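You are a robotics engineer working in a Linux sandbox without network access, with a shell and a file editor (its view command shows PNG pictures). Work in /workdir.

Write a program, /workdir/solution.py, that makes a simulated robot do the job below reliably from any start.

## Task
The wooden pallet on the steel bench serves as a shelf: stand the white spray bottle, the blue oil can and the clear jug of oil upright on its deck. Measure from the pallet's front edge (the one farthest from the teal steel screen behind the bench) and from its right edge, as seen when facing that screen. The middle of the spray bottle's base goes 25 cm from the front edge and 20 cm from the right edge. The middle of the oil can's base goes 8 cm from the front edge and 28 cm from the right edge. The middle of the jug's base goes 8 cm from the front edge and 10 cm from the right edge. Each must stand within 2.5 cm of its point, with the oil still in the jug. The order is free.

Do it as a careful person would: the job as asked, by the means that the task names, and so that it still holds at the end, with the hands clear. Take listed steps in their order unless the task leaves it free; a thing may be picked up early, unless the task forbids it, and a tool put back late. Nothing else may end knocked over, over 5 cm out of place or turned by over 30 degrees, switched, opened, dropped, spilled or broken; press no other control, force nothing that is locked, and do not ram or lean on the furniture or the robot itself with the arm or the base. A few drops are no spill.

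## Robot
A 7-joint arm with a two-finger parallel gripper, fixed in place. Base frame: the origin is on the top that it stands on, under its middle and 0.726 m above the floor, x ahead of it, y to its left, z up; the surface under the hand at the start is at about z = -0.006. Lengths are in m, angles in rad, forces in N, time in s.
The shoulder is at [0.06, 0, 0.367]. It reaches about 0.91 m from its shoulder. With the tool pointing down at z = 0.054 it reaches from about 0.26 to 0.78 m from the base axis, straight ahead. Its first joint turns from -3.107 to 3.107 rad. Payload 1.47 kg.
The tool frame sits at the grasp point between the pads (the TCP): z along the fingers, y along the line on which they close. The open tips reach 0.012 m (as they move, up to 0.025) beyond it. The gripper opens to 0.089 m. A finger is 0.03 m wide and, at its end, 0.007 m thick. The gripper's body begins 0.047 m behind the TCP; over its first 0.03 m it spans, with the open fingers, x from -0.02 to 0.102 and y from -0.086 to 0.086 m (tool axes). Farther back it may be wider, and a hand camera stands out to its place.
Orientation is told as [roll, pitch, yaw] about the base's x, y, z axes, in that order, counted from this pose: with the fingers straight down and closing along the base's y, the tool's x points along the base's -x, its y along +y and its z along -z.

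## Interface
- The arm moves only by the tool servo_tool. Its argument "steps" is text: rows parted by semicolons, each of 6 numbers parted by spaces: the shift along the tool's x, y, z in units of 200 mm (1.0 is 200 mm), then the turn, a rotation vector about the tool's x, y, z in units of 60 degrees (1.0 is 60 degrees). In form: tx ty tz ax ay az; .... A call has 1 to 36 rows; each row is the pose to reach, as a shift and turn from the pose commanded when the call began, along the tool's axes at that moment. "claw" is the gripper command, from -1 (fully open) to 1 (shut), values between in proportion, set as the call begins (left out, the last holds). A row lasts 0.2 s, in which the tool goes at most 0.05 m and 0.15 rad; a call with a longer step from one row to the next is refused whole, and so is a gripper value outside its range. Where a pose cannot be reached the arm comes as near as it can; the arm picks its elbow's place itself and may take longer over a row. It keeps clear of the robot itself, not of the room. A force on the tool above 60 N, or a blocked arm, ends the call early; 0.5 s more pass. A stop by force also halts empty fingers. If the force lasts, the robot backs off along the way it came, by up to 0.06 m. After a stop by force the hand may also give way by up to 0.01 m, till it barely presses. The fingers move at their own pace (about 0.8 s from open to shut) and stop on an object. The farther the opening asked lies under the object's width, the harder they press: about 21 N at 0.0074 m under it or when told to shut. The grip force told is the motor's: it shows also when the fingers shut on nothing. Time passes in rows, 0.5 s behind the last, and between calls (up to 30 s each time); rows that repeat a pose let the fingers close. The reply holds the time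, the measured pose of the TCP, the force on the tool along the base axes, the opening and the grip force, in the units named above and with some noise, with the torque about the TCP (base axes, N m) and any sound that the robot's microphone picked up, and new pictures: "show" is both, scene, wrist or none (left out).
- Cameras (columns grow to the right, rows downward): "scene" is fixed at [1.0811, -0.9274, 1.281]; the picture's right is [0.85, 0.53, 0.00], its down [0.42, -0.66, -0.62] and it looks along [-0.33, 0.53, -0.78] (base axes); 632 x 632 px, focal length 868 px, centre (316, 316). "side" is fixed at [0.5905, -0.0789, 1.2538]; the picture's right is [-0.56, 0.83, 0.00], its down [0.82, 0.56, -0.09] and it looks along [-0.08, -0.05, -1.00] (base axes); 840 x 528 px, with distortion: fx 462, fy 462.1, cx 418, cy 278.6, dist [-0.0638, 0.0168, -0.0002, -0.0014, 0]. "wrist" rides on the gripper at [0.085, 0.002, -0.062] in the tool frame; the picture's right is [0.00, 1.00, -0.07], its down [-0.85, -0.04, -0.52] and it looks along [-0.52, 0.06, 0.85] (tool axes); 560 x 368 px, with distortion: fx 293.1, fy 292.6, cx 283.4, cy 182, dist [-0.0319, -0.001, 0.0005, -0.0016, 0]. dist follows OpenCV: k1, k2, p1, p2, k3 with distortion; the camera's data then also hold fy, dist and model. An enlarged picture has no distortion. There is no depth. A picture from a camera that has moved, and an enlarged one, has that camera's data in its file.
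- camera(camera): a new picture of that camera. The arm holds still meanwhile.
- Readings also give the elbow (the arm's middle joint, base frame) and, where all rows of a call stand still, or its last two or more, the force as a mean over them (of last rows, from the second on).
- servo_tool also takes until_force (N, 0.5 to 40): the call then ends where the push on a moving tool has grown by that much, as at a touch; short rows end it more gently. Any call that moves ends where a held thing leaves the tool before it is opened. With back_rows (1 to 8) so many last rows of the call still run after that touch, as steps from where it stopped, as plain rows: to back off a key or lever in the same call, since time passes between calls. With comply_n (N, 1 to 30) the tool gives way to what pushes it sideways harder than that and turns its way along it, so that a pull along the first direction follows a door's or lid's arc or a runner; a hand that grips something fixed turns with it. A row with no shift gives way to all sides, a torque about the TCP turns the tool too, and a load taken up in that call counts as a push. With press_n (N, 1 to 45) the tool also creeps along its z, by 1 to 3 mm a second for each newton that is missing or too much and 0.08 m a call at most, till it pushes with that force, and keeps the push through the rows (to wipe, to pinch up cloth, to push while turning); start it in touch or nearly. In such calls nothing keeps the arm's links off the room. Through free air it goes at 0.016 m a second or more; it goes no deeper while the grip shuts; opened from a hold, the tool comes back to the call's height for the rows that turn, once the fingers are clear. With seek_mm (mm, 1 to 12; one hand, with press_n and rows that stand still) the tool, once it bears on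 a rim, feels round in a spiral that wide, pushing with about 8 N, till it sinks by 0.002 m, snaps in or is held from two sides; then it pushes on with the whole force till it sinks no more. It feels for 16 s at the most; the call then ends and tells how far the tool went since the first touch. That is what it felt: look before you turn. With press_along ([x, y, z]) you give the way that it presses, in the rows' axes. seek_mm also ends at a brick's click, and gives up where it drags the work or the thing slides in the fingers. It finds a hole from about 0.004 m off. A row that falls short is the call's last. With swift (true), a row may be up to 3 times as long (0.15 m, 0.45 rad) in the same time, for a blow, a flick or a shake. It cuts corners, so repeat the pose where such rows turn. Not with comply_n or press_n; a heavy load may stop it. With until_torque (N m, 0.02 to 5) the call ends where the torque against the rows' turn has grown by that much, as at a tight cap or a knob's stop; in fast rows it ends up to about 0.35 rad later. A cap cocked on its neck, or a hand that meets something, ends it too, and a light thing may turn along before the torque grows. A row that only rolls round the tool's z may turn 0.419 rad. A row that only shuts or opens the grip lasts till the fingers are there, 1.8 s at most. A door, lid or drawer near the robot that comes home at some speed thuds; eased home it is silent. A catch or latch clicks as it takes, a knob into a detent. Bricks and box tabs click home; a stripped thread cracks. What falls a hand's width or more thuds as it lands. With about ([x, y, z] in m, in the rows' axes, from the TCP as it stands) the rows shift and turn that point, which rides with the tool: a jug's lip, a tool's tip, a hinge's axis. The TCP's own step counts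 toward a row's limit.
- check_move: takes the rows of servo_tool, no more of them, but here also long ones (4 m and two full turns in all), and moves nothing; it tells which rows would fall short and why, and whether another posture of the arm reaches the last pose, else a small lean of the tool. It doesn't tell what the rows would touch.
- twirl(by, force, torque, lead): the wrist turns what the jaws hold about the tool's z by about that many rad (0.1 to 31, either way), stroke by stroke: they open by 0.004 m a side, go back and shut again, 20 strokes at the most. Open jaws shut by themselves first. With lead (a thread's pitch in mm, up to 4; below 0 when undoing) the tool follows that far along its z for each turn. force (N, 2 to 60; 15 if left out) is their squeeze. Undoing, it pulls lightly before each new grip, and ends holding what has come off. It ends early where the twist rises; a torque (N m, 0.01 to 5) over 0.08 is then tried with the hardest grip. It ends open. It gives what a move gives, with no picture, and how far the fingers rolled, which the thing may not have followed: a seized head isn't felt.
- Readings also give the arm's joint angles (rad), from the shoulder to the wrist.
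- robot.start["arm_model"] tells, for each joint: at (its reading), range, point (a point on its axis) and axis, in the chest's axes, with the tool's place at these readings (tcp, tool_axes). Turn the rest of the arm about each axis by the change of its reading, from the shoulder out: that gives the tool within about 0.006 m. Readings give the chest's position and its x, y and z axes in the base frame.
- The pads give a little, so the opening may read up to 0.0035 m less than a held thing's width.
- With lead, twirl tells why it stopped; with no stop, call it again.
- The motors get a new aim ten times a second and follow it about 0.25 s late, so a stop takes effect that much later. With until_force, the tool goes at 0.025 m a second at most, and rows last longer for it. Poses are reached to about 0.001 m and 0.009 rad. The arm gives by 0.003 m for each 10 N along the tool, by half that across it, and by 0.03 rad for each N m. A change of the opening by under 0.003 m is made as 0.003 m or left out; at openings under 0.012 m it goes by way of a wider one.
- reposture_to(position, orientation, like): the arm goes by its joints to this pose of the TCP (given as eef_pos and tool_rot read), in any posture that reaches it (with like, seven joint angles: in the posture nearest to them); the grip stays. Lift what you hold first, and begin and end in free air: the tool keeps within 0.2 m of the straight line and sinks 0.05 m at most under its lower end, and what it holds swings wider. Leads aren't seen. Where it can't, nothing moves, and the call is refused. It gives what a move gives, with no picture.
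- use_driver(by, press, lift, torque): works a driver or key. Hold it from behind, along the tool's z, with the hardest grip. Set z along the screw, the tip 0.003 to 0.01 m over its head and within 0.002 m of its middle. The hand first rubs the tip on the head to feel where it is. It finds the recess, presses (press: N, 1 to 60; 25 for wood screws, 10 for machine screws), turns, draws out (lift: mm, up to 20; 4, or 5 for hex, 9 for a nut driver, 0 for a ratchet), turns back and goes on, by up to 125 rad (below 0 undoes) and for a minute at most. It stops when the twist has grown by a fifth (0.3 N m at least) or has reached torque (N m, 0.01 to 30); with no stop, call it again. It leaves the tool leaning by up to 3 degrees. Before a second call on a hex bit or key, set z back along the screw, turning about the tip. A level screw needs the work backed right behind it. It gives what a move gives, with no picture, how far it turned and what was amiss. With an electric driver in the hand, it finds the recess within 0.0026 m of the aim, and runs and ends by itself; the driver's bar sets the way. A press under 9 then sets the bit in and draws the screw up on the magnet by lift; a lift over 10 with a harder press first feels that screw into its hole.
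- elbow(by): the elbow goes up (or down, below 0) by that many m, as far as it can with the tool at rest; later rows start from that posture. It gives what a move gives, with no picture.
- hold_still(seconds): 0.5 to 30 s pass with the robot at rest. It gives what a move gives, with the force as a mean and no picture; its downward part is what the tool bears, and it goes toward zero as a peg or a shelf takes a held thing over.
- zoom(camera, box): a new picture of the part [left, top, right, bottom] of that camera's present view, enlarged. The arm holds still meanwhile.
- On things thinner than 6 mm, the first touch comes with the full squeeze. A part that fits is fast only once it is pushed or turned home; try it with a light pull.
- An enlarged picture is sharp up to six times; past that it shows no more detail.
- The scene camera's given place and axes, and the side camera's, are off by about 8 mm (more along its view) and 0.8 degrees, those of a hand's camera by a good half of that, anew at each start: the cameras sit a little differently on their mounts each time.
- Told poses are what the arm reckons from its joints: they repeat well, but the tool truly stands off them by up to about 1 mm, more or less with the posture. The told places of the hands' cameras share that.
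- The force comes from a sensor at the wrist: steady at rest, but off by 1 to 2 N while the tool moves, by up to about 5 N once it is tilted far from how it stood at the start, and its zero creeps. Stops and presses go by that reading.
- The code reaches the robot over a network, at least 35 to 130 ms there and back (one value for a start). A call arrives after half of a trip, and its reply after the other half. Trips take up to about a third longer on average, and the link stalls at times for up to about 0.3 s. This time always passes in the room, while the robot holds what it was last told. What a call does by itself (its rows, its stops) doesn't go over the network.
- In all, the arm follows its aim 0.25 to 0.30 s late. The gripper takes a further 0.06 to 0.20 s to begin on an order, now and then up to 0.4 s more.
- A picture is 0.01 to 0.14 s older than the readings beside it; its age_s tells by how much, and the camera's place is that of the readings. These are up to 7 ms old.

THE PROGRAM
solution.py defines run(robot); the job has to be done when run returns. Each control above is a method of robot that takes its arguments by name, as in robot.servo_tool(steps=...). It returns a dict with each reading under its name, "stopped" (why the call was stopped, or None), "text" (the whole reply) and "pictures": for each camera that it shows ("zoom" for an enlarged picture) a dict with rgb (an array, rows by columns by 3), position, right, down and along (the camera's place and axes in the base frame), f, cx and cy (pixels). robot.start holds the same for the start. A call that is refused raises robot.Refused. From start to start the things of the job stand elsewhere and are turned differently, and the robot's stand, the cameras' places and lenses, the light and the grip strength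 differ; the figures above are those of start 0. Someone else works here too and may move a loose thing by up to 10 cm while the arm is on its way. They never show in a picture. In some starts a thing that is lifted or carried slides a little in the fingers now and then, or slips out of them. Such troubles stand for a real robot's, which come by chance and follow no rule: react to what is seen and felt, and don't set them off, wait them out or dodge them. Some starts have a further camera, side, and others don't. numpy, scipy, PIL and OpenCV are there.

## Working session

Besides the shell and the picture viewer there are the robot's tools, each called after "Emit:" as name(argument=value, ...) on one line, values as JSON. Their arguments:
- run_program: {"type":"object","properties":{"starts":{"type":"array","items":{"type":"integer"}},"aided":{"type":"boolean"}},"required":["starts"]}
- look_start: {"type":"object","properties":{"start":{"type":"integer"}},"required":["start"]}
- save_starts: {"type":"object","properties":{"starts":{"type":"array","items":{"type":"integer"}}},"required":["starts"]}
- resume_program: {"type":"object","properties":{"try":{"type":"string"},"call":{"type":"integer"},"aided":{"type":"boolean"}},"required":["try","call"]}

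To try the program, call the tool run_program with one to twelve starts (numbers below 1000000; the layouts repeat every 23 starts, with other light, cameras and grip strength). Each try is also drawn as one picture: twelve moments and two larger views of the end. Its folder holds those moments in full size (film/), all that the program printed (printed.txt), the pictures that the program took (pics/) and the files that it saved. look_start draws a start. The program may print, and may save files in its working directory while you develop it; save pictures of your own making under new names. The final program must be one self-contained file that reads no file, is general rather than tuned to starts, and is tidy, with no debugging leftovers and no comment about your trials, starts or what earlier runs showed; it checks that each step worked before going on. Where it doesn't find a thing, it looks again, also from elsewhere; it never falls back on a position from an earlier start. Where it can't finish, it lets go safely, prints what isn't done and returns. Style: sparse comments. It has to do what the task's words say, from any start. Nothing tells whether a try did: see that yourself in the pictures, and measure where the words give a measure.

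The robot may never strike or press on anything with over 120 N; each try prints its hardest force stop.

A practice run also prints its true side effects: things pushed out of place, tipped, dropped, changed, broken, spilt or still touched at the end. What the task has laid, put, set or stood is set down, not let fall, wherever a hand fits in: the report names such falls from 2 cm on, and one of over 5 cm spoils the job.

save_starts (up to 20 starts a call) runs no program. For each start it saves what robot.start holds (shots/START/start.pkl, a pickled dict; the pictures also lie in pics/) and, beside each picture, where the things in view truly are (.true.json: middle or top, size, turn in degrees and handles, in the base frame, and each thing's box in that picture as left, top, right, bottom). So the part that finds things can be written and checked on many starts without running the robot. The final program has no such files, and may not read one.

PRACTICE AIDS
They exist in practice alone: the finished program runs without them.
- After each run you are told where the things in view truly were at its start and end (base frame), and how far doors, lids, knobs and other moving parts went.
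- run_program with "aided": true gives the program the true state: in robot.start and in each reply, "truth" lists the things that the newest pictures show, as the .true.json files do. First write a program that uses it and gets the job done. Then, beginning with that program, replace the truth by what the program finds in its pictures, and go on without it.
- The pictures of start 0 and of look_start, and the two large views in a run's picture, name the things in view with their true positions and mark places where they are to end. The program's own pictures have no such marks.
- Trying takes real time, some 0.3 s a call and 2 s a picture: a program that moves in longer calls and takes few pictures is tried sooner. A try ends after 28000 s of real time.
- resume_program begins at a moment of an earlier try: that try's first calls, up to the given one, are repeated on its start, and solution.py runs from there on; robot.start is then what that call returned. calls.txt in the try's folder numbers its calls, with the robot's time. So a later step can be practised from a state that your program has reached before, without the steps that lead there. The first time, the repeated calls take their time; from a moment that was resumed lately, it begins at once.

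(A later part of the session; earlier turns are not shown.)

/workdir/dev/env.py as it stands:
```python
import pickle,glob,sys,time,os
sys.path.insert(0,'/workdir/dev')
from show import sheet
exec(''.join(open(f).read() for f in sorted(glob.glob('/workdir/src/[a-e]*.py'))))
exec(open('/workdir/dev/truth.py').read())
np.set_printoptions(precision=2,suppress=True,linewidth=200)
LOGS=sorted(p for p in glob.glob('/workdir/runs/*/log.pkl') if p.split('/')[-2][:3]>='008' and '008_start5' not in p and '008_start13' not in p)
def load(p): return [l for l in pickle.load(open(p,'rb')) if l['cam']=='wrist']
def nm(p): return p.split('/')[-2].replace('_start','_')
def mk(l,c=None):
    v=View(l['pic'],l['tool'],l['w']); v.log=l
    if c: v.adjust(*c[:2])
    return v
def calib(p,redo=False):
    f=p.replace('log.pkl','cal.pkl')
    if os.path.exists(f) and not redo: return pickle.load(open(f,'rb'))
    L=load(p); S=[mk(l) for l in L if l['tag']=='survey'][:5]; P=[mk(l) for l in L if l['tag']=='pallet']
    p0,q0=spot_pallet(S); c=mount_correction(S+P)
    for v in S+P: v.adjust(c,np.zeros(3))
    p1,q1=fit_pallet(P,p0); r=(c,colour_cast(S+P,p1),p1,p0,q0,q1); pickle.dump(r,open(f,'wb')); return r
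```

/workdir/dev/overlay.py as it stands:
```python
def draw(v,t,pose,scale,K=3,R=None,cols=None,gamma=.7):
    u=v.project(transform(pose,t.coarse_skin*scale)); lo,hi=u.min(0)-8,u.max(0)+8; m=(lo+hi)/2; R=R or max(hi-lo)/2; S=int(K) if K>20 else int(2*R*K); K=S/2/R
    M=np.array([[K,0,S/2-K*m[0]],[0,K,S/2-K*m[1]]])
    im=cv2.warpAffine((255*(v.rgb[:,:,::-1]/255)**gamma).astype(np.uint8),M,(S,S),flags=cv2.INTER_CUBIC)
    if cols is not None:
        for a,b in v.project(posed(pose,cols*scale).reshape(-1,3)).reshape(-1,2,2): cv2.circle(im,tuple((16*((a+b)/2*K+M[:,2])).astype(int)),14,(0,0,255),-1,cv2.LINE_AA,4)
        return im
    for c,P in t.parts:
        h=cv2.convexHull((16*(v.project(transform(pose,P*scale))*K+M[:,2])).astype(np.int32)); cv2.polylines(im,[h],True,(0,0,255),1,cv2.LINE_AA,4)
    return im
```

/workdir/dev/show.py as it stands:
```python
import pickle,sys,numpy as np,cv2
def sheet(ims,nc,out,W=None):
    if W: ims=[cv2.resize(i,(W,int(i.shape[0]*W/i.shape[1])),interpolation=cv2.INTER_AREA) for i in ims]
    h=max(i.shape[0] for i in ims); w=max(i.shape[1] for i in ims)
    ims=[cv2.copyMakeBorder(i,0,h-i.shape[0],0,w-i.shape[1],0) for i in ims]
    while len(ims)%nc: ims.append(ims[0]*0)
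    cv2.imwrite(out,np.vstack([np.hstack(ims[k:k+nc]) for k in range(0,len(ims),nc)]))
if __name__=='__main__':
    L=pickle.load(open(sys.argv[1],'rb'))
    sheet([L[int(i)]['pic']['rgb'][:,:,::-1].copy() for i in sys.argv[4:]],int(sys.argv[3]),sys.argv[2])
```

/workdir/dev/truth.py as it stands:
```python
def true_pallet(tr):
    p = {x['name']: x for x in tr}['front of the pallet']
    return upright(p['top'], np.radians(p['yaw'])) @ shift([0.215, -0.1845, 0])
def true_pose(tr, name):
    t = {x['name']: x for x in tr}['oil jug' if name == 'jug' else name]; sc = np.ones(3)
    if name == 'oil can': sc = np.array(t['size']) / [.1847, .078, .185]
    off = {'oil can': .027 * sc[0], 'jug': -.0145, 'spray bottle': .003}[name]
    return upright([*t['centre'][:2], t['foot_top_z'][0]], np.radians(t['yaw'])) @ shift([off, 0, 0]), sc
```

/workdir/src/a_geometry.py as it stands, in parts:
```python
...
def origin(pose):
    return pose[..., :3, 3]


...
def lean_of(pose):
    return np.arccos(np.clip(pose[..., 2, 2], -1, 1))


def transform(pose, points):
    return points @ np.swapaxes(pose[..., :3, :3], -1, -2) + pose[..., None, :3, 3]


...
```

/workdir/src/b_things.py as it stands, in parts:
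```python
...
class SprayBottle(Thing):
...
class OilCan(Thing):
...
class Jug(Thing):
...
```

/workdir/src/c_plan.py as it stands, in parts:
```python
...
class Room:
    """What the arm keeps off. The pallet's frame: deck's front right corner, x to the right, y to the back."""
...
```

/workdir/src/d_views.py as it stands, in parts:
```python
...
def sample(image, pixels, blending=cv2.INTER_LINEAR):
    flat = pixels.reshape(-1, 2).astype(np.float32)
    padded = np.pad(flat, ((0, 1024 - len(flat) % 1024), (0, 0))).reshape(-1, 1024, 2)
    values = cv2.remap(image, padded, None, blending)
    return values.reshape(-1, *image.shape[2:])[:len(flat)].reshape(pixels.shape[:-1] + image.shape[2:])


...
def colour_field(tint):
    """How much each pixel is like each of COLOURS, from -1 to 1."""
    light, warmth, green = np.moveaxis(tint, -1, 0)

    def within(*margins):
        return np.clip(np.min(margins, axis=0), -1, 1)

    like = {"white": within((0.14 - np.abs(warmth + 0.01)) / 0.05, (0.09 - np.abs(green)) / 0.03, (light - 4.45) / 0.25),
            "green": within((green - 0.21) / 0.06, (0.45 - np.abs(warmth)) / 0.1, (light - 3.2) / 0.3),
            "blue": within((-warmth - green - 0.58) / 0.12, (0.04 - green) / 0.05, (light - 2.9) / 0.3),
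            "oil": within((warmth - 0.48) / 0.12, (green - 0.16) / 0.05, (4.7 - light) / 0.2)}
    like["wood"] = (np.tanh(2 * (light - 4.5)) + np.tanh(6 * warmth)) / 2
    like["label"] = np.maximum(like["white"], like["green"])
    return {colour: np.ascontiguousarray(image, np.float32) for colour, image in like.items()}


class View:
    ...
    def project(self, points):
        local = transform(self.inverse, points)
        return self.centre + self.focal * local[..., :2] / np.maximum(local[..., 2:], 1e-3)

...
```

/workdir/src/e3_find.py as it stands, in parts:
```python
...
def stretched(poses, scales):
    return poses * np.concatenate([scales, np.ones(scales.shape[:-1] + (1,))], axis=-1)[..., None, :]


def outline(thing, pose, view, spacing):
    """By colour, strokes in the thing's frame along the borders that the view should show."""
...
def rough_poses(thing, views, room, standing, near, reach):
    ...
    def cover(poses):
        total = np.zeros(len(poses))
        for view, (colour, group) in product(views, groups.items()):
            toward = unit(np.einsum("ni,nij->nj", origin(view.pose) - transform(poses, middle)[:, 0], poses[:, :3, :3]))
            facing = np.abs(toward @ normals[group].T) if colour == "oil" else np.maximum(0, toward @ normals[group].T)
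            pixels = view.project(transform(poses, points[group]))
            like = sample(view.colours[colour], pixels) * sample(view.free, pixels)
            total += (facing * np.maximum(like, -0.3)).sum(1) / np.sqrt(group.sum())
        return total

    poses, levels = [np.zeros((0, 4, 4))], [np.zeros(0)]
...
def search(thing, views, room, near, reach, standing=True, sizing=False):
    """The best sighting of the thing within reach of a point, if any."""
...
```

View /workdir/v/a.jpg

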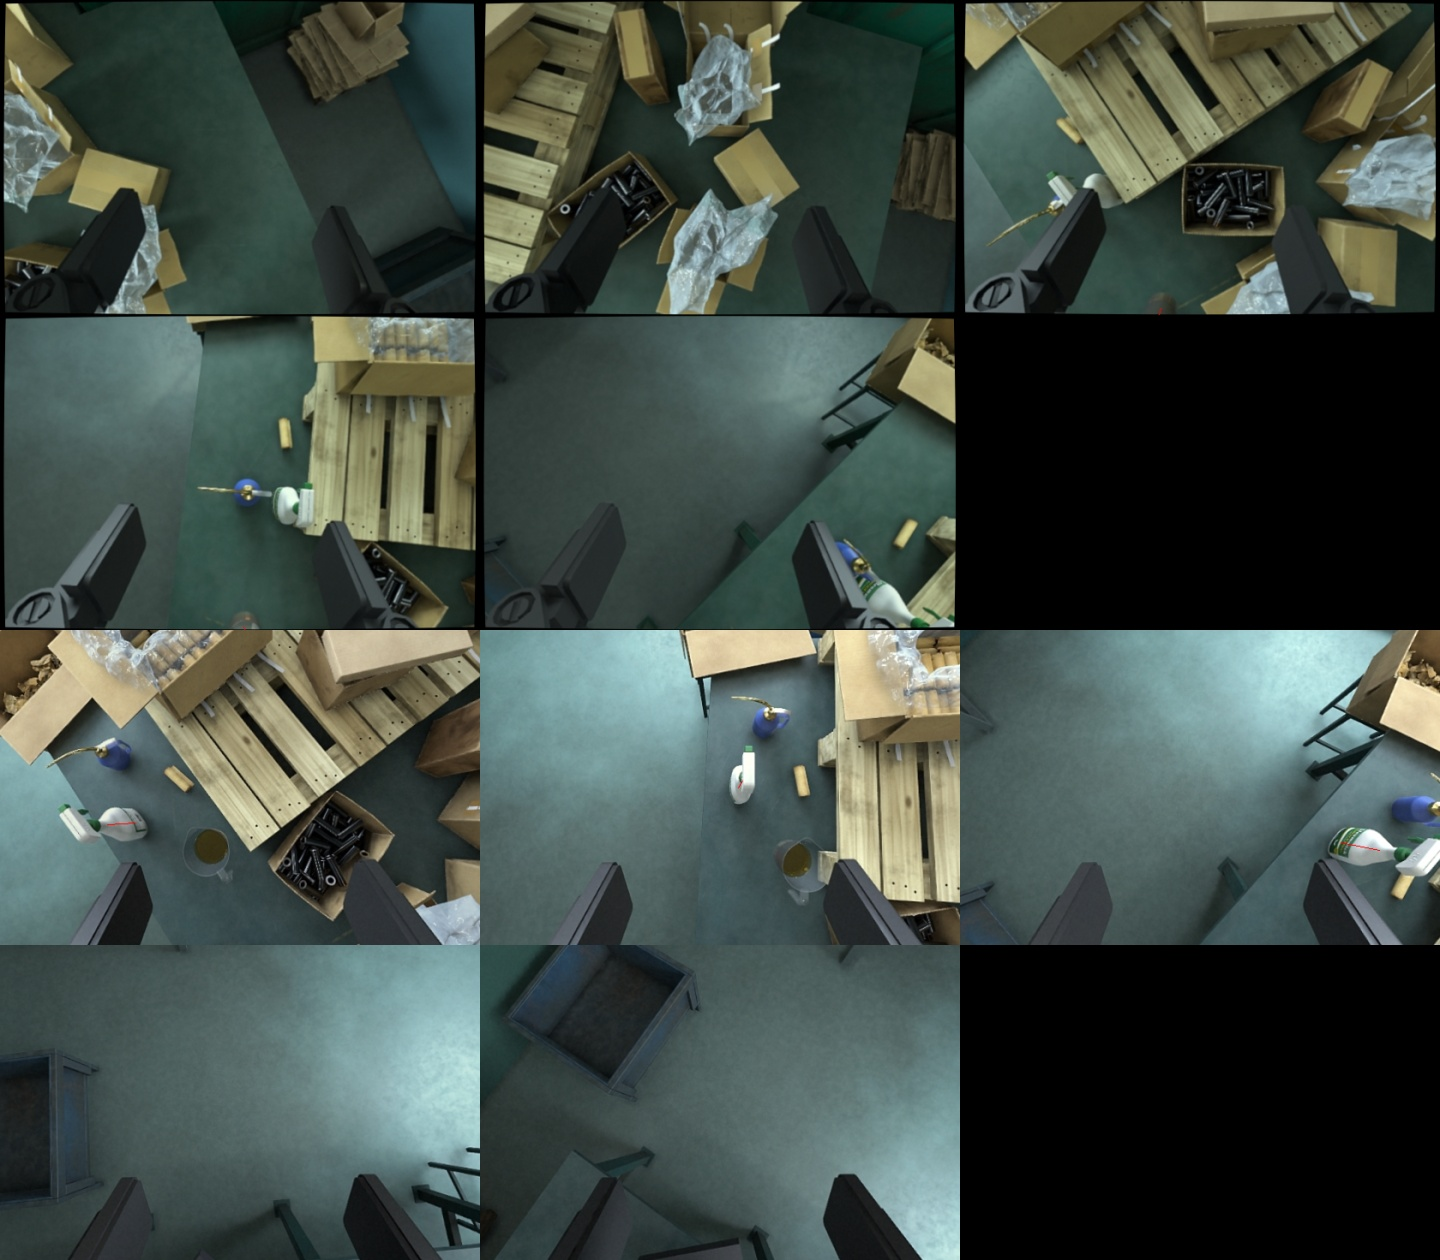

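```bash
cd /workdir && export OMP_NUM_THREADS=1 && python3 - <<'E'
import re
s=open('src/e3_find.py').read()
s=s.replace('''        total = np.zeros(len(poses))
        for view, (colour, group) in product(views, groups.items()):
            toward''','''        totals = dict.fromkeys(groups, 0.0)
        for view, (colour, group) in product(views, groups.items()):
            toward''').replace('''            total += (facing * np.maximum(like, -0.3)).sum(1) / np.sqrt(group.sum())
        return total
''','''            totals[colour] += (facing * np.maximum(like, -0.3)).mean(1)
        return sum(np.sign(total) * np.sqrt(np.abs(total)) for total in totals.values())
''')
open('src/e3_find.py','w').write(s)
s=open('src/d_views.py').read()
s=s.replace('How much each pixel is like each of COLOURS, from -1 to 1.','By colour, how much each pixel is like it, from -1 to 1.')
open('src/d_views.py','w').write(s)
E
cat > dev/tfall.py <<'E'
exec(open('/workdir/dev/env.py').read()); exec(open('/workdir/dev/overlay.py').read())
ims=[]; t=SprayBottle()
for n in ('010_309','010_713','010_410'):
    p=[p for p in LOGS if nm(p)==n][0]; L=load(p); c=calib(p); room=Room(None,c[2])
    A=[l for l in L if l['tag']==t.name][-2:]; V=[mk(l,c) for l in A]; near=origin(true_pose(A[0]['truth'],t.name)[0])
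    t0=time.time(); s=search(t,V,room,near,.3,standing=False)
    print(n,s.quality,np.degrees(lean_of(s.pose)),transform(s.pose,np.array([[0,0,.135]]))*1e3,[x for x in A[0]['truth'] if x['name']==t.name],time.time()-t0)
    for v in V: ims.append(draw(v,t,s.pose,s.scale,K=400,cols=np.vstack(list(outline(t,stretched(s.pose,s.scale),v,.004).values()))))
sheet(ims[::2]+ims[1::2],3,'v/a.jpg')
E
(python3 dev/tfall.py > /tmp/a.txt 2>&1 & python3 dev/tfind.py survey > /tmp/b.txt 2>&1; wait); cat /tmp/a.txt; echo; cat /tmp/b.txt; grep -B6 -A3 -h SETBACK runs/009_start13/notes.txt runs/009_start6/notes.txt runs/010_start309/notes.txt runs/010_start713/notes.txt | cut -c1-220
```

```text
010_309 0.757555154378443 87.81982367615679 [[690.03 456.69  45.4 ]] [{'name': 'spray bottle', 'centre': [0.692, 0.458, 0.046], 'size': [0.111, 0.058, 0.27], 'yaw': 150.0, 'tilt': 89, 'foot_top_z': [-0.016, 0.108]}] 1.934645414352417
010_713 0.8295292333015818 93.5989139838298 [[585.04  48.27  25.  ]] [{'name': 'spray bottle', 'centre': [0.587, 0.048, 0.021], 'size': [0.111, 0.058, 0.27], 'yaw': -175.0, 'tilt': 91, 'foot_top_z': [-0.011, 0.054]}] 2.103381872177124
010_410 0.7259220436134144 1.0011758374782433 [[  69.8  -743.83  254.65]] [{'name': 'spray bottle', 'centre': [0.07, -0.747, 0.256], 'size': [0.111, 0.058, 0.27], 'yaw': 94.0, 'tilt': 0, 'foot_top_z': [0.122, 0.391]}] 1.6616826057434082

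008_4      -3    2   -0° s  0   0 q0.88 |    3    2   -1° s -5  -4 q0.70 | -734  290  153° s  0   0 q0.12 BAD 5.4s
009_0      -1    0    0° s  0   0 q1.02 |   -2   -2    2° s  7   5 q0.52 |    1   -0    6° s  0   0 q0.45 5.7s
009_13     -1    0    1° s  0   0 q0.77 |    1    1    1° s  2  -5 q0.67 |    1   -2 -106° s  0   0 q0.50 BAD 6.1s
009_5      -2   -0   -0° s  0   0 q0.89 |    2    2   -0° s -2   1 q0.60 |   -3   -2   22° s  0   0 q0.36 BAD 5.6s
009_6       0   -0    1° s  0   0 q0.79 |    1    0    0° s  3   6 q0.67 |    0    3   -6° s  0   0 q0.38 5.0s
010_107    -2    0    1° s  0   0 q0.91 |    1    3   -1° s -2   0 q0.57 |    0    1   -2° s  0   0 q0.46 6.1s
010_17      2   -1    1° s  0   0 q0.56 |   -1    1   -1° s  6  -5 q0.62 |    0    5   -4° s  0   0 q0.56 4.8s
010_208    -3    1    1° s  0   0 q0.88 |    2    2    0° s -5  -4 q0.41 |    0   -1    0° s  0   0 q0.44 5.4s
010_309    -1    1    1° s  0   0 q0.91 |   -1    2   -4° s -5  -5 q0.46 |   -0    0    1° s  0   0 q0.58 5.7s
010_410  1616 -354  -88° s  0   0 q0.29 BAD |   -1   -1    2° s  4   1 q0.60 |    1   -1    1° s  0   0 q0.61 5.3s
010_511    -2    1   -0° s  0   0 q0.98 |    4    1   -0° s -2   1 q0.62 |   -1   -1 -135° s  0   0 q0.30 BAD 5.8s
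010_612    -2   -0    0° s  0   0 q0.94 |   -1    3    2° s -4   4 q0.52 |    1    2  118° s  0   0 q0.53 BAD 5.6s
010_713    -3   -1    1° s  0   0 q0.94 |   -3   -0    1° s  7   5 q0.54 |    0   -2    2° s  0   0 q0.50 6.3s
  seen   t77.9 base [ 0.001 -0.682  0.12 ] hand [ 0.055 -0.056  0.346] tilt 0 w 0.0889 g 0.1 F [-0.1, 0.1, -0.1] M [-0.03, 0.0, 0.03]
  seen   t83.3 base [ 0.552 -0.595 -0.01 ] hand [-0.116 -0.092  0.392] tilt 0 w 0.0889 g 0.0 F [0.1, -0.3, 0.3] M [0.05, 0.03, 0.01]
oil can 2.691368245078608 [-0.015 -0.005  0.151] [ 0.413  0.766 -0.492] [0.98  1.051 0.978]
  shut   t98.4 base [ 0.547 -0.594 -0.012] hand [-0.018 -0.004  0.154] tilt 2 w 0.0117 g 27.6 F [1.3, 0.3, 2.8] M [0.18, -0.28, 0.01]
   stopped: stopped in row 4: the held thing left the tool; the commanded pose is now the measured one
  carry  t100.2 base [ 0.566 -0.574 -0.01 ] hand [-0.001  0.01   0.206] tilt 0 w 0.0 g 21.1 F [0.0, 0.0, 0.5] M [0.05, 0.01, 0.02]
SETBACK it left the hand
  open   t102.0 base [ 0.566 -0.574 -0.01 ] hand [-0.001  0.01   0.206] tilt 0 w 0.0495 g 0.1 F [0.3, -0.1, 0.2] M [0.03, 0.03, -0.02]
  free   t103.7 base [ 0.566 -0.574 -0.01 ] hand [ 0.056 -0.009  0.207] tilt 0 w 0.0495 g 0.0 F [0.4, -0.1, 0.3] M [0.05, 0.05, -0.03]
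  seen   t115.4 base [ 0.566 -0.574 -0.01 ] hand [ 0.042 -0.124  0.393] tilt 0 w 0.0889 g 0.1 F [0.2, -0.4, 0.3] M [0.06, 0.04, 0.01]
--
  carry  t51.3 base [0.528 0.065 0.13 ] hand [0.006 0.001 0.251] tilt 1 w 0.024 g 27.4 F [0.4, -0.1, -8.5] M [0.0, -0.01, 0.0]
  carry  t52.6 base [0.561 0.013 0.17 ] hand [0.007 0.    0.251] tilt 0 w 0.024 g 27.8 F [0.6, 0.0, -8.3] M [0.05, 0.0, 0.0]
  carry  t54.2 base [ 0.625 -0.087  0.17 ] hand [0.006 0.    0.251] tilt 0 w 0.024 g 27.5 F [0.3, -0.4, -8.1] M [0.03, 0.04, 0.03]
  carry  t56.3 base [ 0.69  -0.188  0.17 ] hand [ 0.006 -0.     0.252] tilt 1 w 0.024 g 28.1 F [0.3, -0.4, -8.5] M [0.02, 0.0, 0.02]
  carry  t57.7 base [ 0.754 -0.288  0.168] hand [0.006 0.001 0.251] tilt 0 w 0.024 g 27.8 F [0.0, 0.0, -8.7] M [0.01, 0.01, 0.0]
  carry  t59.1 base [ 0.821 -0.394  0.13 ] hand [ 0.011 -0.005  0.302] tilt 1 w 0.024 g 0.1 F [-0.3, 0.8, -0.1] M [-0.07, -0.07, -0.06]
SETBACK it left the hand
  open   t61.8 base [ 0.821 -0.393  0.125] hand [ 0.01  -0.004  0.296] tilt 0 w 0.0801 g 0.1 F [0.2, -0.3, -0.4] M [-0.02, -0.05, 0.02]
  free   t63.4 base [ 0.821 -0.393  0.125] hand [ 0.01  -0.003  0.357] tilt 0 w 0.0801 g 0.1 F [0.3, -0.2, -0.5] M [-0.03, -0.04, -0.02]
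  seen   t71.3 base [ 0.821 -0.393  0.125] hand [ 0.1   -0.042  0.327] tilt 0 w 0.0889 g 0.0 F [0.1, -0.3, -0.4] M [0.0, -0.02, 0.01]
--
spray bottle 0.8748266492251482 [0.006 0.    0.251] [-0.94   0.    -0.342] [1. 1. 1.]
  shut   t47.1 base [ 0.353  0.474 -0.007] hand [ 0.006 -0.     0.252] tilt 0 w 0.024 g 27.9 F [0.1, 1.1, -0.2] M [-0.01, -0.03, -0.02]
   stopped: stopped in row 14: the held thing left the tool; the commanded pose is now the measured on
   extra {'heard': 'thud'}
  carry  t50.4 base [ 0.69   0.462 -0.015] hand [0.002 0.216 0.42 ] tilt 89 w 0.0 g 22.1 F [0.2, 0.8, -0.5] M [-0.01, -0.05, -0.1]
  carry  t51.5 base [ 0.689  0.46  -0.016] hand [-0.002  0.212  0.421] tilt 89 w 0.0 g 23.3 F [0.2, 0.7, -0.6] M [0.01, -0.06, -0.08]
SETBACK it left the hand
  open   t53.6 base [ 0.689  0.46  -0.016] hand [-0.002  0.212  0.42 ] tilt 89 w 0.0799 g 0.0 F [0.2, 0.7, -0.6] M [0.0, -0.06, -0.08]
  free   t56.1 base [ 0.689  0.46  -0.016] hand [-0.001  0.212  0.48 ] tilt 89 w 0.0799 g 0.1 F [0.3, 0.8, -0.5] M [0.0, -0.04, -0.08]
  seen   t63.4 base [ 0.689  0.46  -0.016] hand [0.091 0.04  0.389] tilt 89 w 0.0888 g 0.1 F [0.1, 0.6, -0.3] M [-0.07, -0.02, -0.05]
--
  seen   t34.0 base [ 0.571 -0.081 -0.006] hand [ 0.017 -0.061  0.351] tilt 0 w 0.0888 g 0.0 F [0.1, 0.1, 0.0] M [-0.03, 0.0, -0.01]
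spray bottle 0.2191069062777485 [0.002 0.    0.257] [-0.342  0.    -0.94 ] [1. 1. 1.]
  shut   t47.7 base [ 0.571 -0.081 -0.006] hand [0.002 0.    0.257] tilt 0 w 0.024 g 28.0 F [0.0, 0.7, -0.3] M [-0.06, -0.02, 0.01]
   stopped: stopped in row 7: the held thing left the tool; the commanded pose is now the measured one
  carry  t49.6 base [ 0.585 -0.082 -0.011] hand [0.005 0.097 0.393] tilt 28 w 0.0 g 22.4 F [-0.1, 0.0, -0.2] M [-0.01, -0.03, 0.01]
  carry  t50.7 base [ 0.583  0.048 -0.01 ] hand [0.026 0.225 0.392] tilt 91 w 0.0 g 22.6 F [-0.2, -0.1, -0.2] M [0.01, -0.02, 0.02]
SETBACK it left the hand
  open   t52.7 base [ 0.584  0.048 -0.011] hand [0.027 0.225 0.392] tilt 91 w 0.0804 g 0.1 F [-0.2, -0.1, -0.3] M [0.0, -0.04, 0.02]
  free   t54.3 base [ 0.584  0.048 -0.011] hand [0.027 0.225 0.453] tilt 91 w 0.0804 g 0.1 F [-0.1, -0.3, -0.5] M [0.03, -0.04, 0.03]
  seen   t60.8 base [ 0.584  0.048 -0.011] hand [ 0.03  -0.054  0.351] tilt 91 w 0.0888 g 0.1 F [0.0, -0.2, -0.3] M [-0.01, -0.02, 0.03]
```

View /workdir/v/a.jpg

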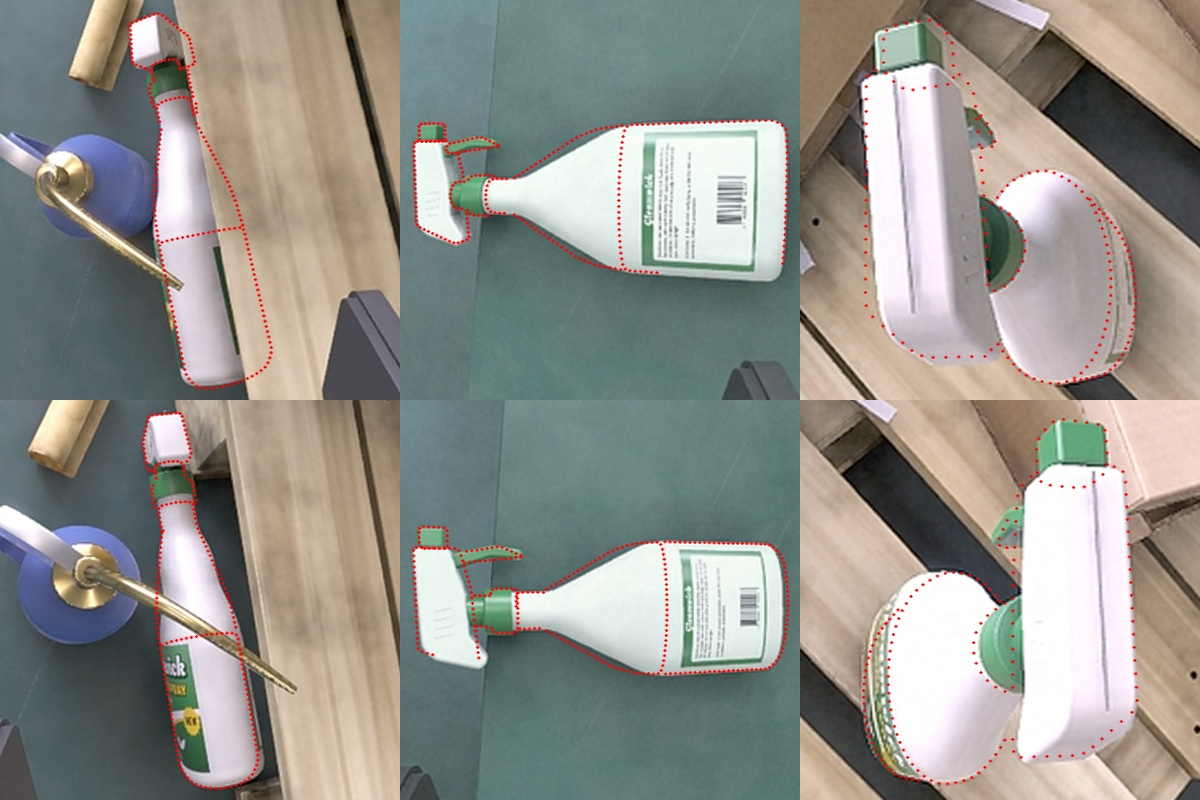

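```bash
cd /workdir && export OMP_NUM_THREADS=1 && cat > dev/t3.py <<'E'
exec(open('/workdir/dev/env.py').read())
ims=[]
p=[p for p in LOGS if nm(p)=='010_410'][0]; L=load(p); c=calib(p); print(c[1])
S=[l for l in L if l['tag']=='survey'][:5]
for k in (0,2,4):
    v=mk(S[k],c); ims.append(v.rgb[:,:,::-1].copy())
    for col in ('white','green'): ims.append(cv2.cvtColor((v.colours[col]*127+128).astype(np.uint8),cv2.COLOR_GRAY2BGR))
sheet(ims,3,'v/a.jpg',W=420)
E
python3 dev/t3.py
```

```text
[ 0.   -0.01 -0.06]
```

View /workdir/v/a.jpg

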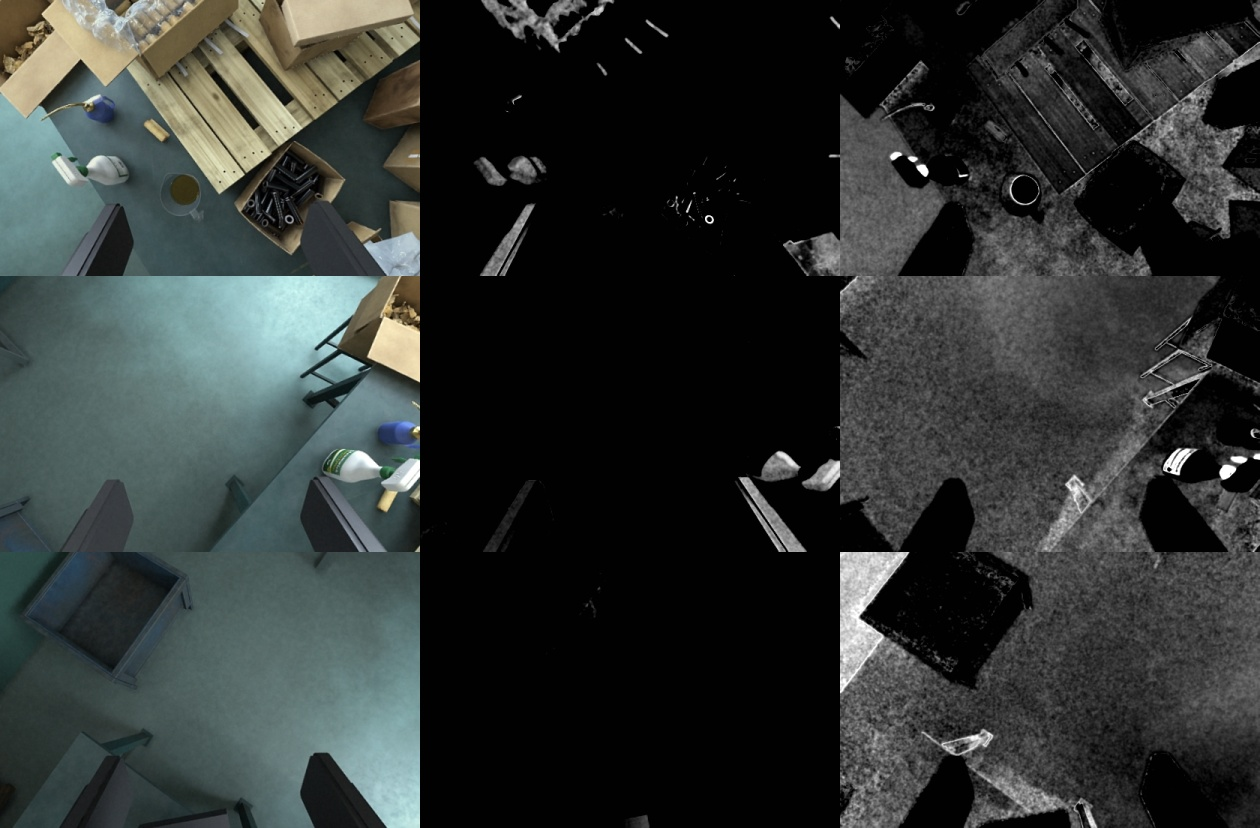

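```bash
cd /workdir && export OMP_NUM_THREADS=1 && cat > dev/tcol.py <<'E'
exec(open('/workdir/dev/env.py').read())
np.set_printoptions(precision=2,suppress=True,linewidth=200,sign=' ',floatmode='fixed')
R=[]
for p in LOGS:
    L=load(p); c=calib(p); S=[mk(l,c) for l in L if l['tag'] in('survey','pallet')][:8]
    fing=np.median(np.vstack([sample(v.tint,v.project(transform(v.tool,np.array([(x,s*v.opening/2,z) for x in np.linspace(-.01,.01,9) for s in(1,-1) for z in np.linspace(-.02,.005,9)])))) for v in S]),0)
    row=[c[1][1:],fing]
    for t,col in ((SprayBottle(),'white'),(SprayBottle(),'green'),(OilCan(),'blue'),(Jug(),'oil')):
        V=[mk(l,c) for l in L if l['tag']==t.name][:2]+S[:5]; P,sc=true_pose(V[0].log['truth'],t.name); T=[]
        for v in V:
            parts=sorted(t.parts,key=lambda part:-transform(v.inverse@P,part[1])[:,2].mean()-10*(part[0]=='clear')); m=np.zeros(v.free.shape,np.uint8)
            if transform(v.inverse@P,t.extremes)[:,2].min()<.05: continue
            for cc,co in parts: cv2.fillConvexPoly(m,cv2.convexHull(v.project(transform(P,co*sc)).clip(-2e3,2e3).astype(np.int32)),int(cc==col))
            m=cv2.erode(m,np.ones((5,5)))*v.free>0
            if m.sum()>5: T.append(np.median(v.tint[m],0))
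        row.append(np.median(T,0))
    print('%-8s'%nm(p),*row); R.append(np.hstack(row))
R=np.array(R); print(R.mean(0)); print(R.std(0))
for k,n in ((6,'white'),(9,'green'),(12,'blue'),(15,'oil')): print(n,'raw',R[:,k:k+2].std(0),'-wood',(R[:,k:k+2]-R[:,0:2]).std(0),'-finger',(R[:,k:k+2]-R[:,3:5]).std(0),(R[:,k:k+2]-R[:,3:5]).mean(0),'-both',(R[:,k:k+2]-R[:,3:5]/2-R[:,:2]/2).std(0))
E
python3 dev/tcol.py
```

```text
008_4    [-0.00  0.01] [ 3.55 -0.08  0.07] [ 5.00 -0.00  0.04] [ 4.20 -0.13  0.52] [ 4.36 -0.85 -0.05] [ 3.94  0.37  0.18]
009_0    [ 0.04 -0.03] [ 3.73 -0.00 -0.02] [ 5.32 -0.01  0.00] [ 4.50 -0.09  0.53] [ 4.12 -0.72 -0.09] [ 3.98  0.48  0.18]
009_13   [ 0.01 -0.04] [ 3.35 -0.18 -0.00] [ 5.12 -0.10 -0.02] [ 4.30 -0.15  0.40] [ 4.00 -0.94 -0.11] [ 3.57  0.87  0.27]
009_5    [-0.02  0.01] [ 3.46 -0.03  0.00] [ 5.37 -0.02  0.01] [ 4.44 -0.17  0.60] [ 4.33 -0.73 -0.09] [ 4.20  0.10  0.05]
009_6    [-0.04  0.06] [ 2.96 -0.05  0.00] [ 5.07 -0.06  0.07] [ 4.18 -0.13  0.55] [ 4.02 -0.88 -0.13] [ 3.67  0.78  0.27]
010_107  [ 0.09 -0.02] [ 3.64  0.04 -0.03] [ 5.33  0.07 -0.05] [ 4.46 -0.09  0.46] [ 3.90 -0.74 -0.14] [ 3.74  0.89  0.26]
010_17   [-0.11  0.01] [ 3.42 -0.08  0.00] [ 4.81 -0.10  0.00] [ 3.90 -0.02  0.47] [ 4.56 -0.93 -0.03] [ 3.65  0.61  0.21]
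010_208  [-0.12 -0.01] [ 3.86 -0.14  0.01] [ 5.35 -0.10  0.01] [ 4.64 -0.25  0.48] [ 4.26 -0.73 -0.08] [ 3.93  0.59  0.20]
010_309  [ 0.05 -0.02] [ 3.74 -0.10 -0.02] [ 5.20 -0.06  0.00] [ 4.40 -0.16  0.48] [ 4.37 -0.26  0.07] [ 3.80  0.79  0.30]
010_410  [-0.01 -0.06] [ 3.21 -0.03  0.00] [ 5.33 -0.02  0.02] [ 4.69 -0.18  0.36] [ 4.32 -0.70 -0.11] [ 3.89  0.83  0.23]
010_511  [-0.04 -0.06] [ 2.90 -0.02 -0.00] [ 5.25 -0.12 -0.07] [ 4.32 -0.40  0.45] [ 4.10 -0.93 -0.17] [ 4.06  0.04 -0.01]
010_612  [-0.05  0.00] [ 3.48 -0.15  0.03] [ 5.27 -0.08  0.03] [ 4.38 -0.18  0.43] [ 4.01 -0.78 -0.03] [ 3.75  0.67  0.25]
010_713  [-0.05  0.05] [ 3.53 -0.18  0.02] [ 5.33 -0.14  0.04] [ 4.48 -0.25  0.52] [ 4.14 -1.03 -0.02] [ 4.10  0.13  0.10]
[-0.02 -0.01  3.45 -0.08  0.00  5.21 -0.06  0.01  4.38 -0.17  0.48  4.19 -0.78 -0.08  3.87  0.55  0.19]
[ 0.06  0.04  0.28  0.07  0.03  0.16  0.05  0.04  0.20  0.09  0.06  0.18  0.18  0.06  0.18  0.29  0.09]
white raw [ 0.05  0.04] -wood [ 0.04  0.03] -finger [ 0.05  0.03] [ 0.02  0.00] -both [ 0.03  0.02]
green raw [ 0.09  0.06] -wood [ 0.09  0.05] -finger [ 0.10  0.06] [-0.09  0.48] -both [ 0.09  0.05]
blue raw [ 0.18  0.06] -wood [ 0.17  0.06] -finger [ 0.18  0.06] [-0.71 -0.08] -both [ 0.17  0.06]
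oil raw [ 0.29  0.09] -wood [ 0.28  0.09] -finger [ 0.30  0.10] [ 0.63  0.19] -both [ 0.29  0.09]
```

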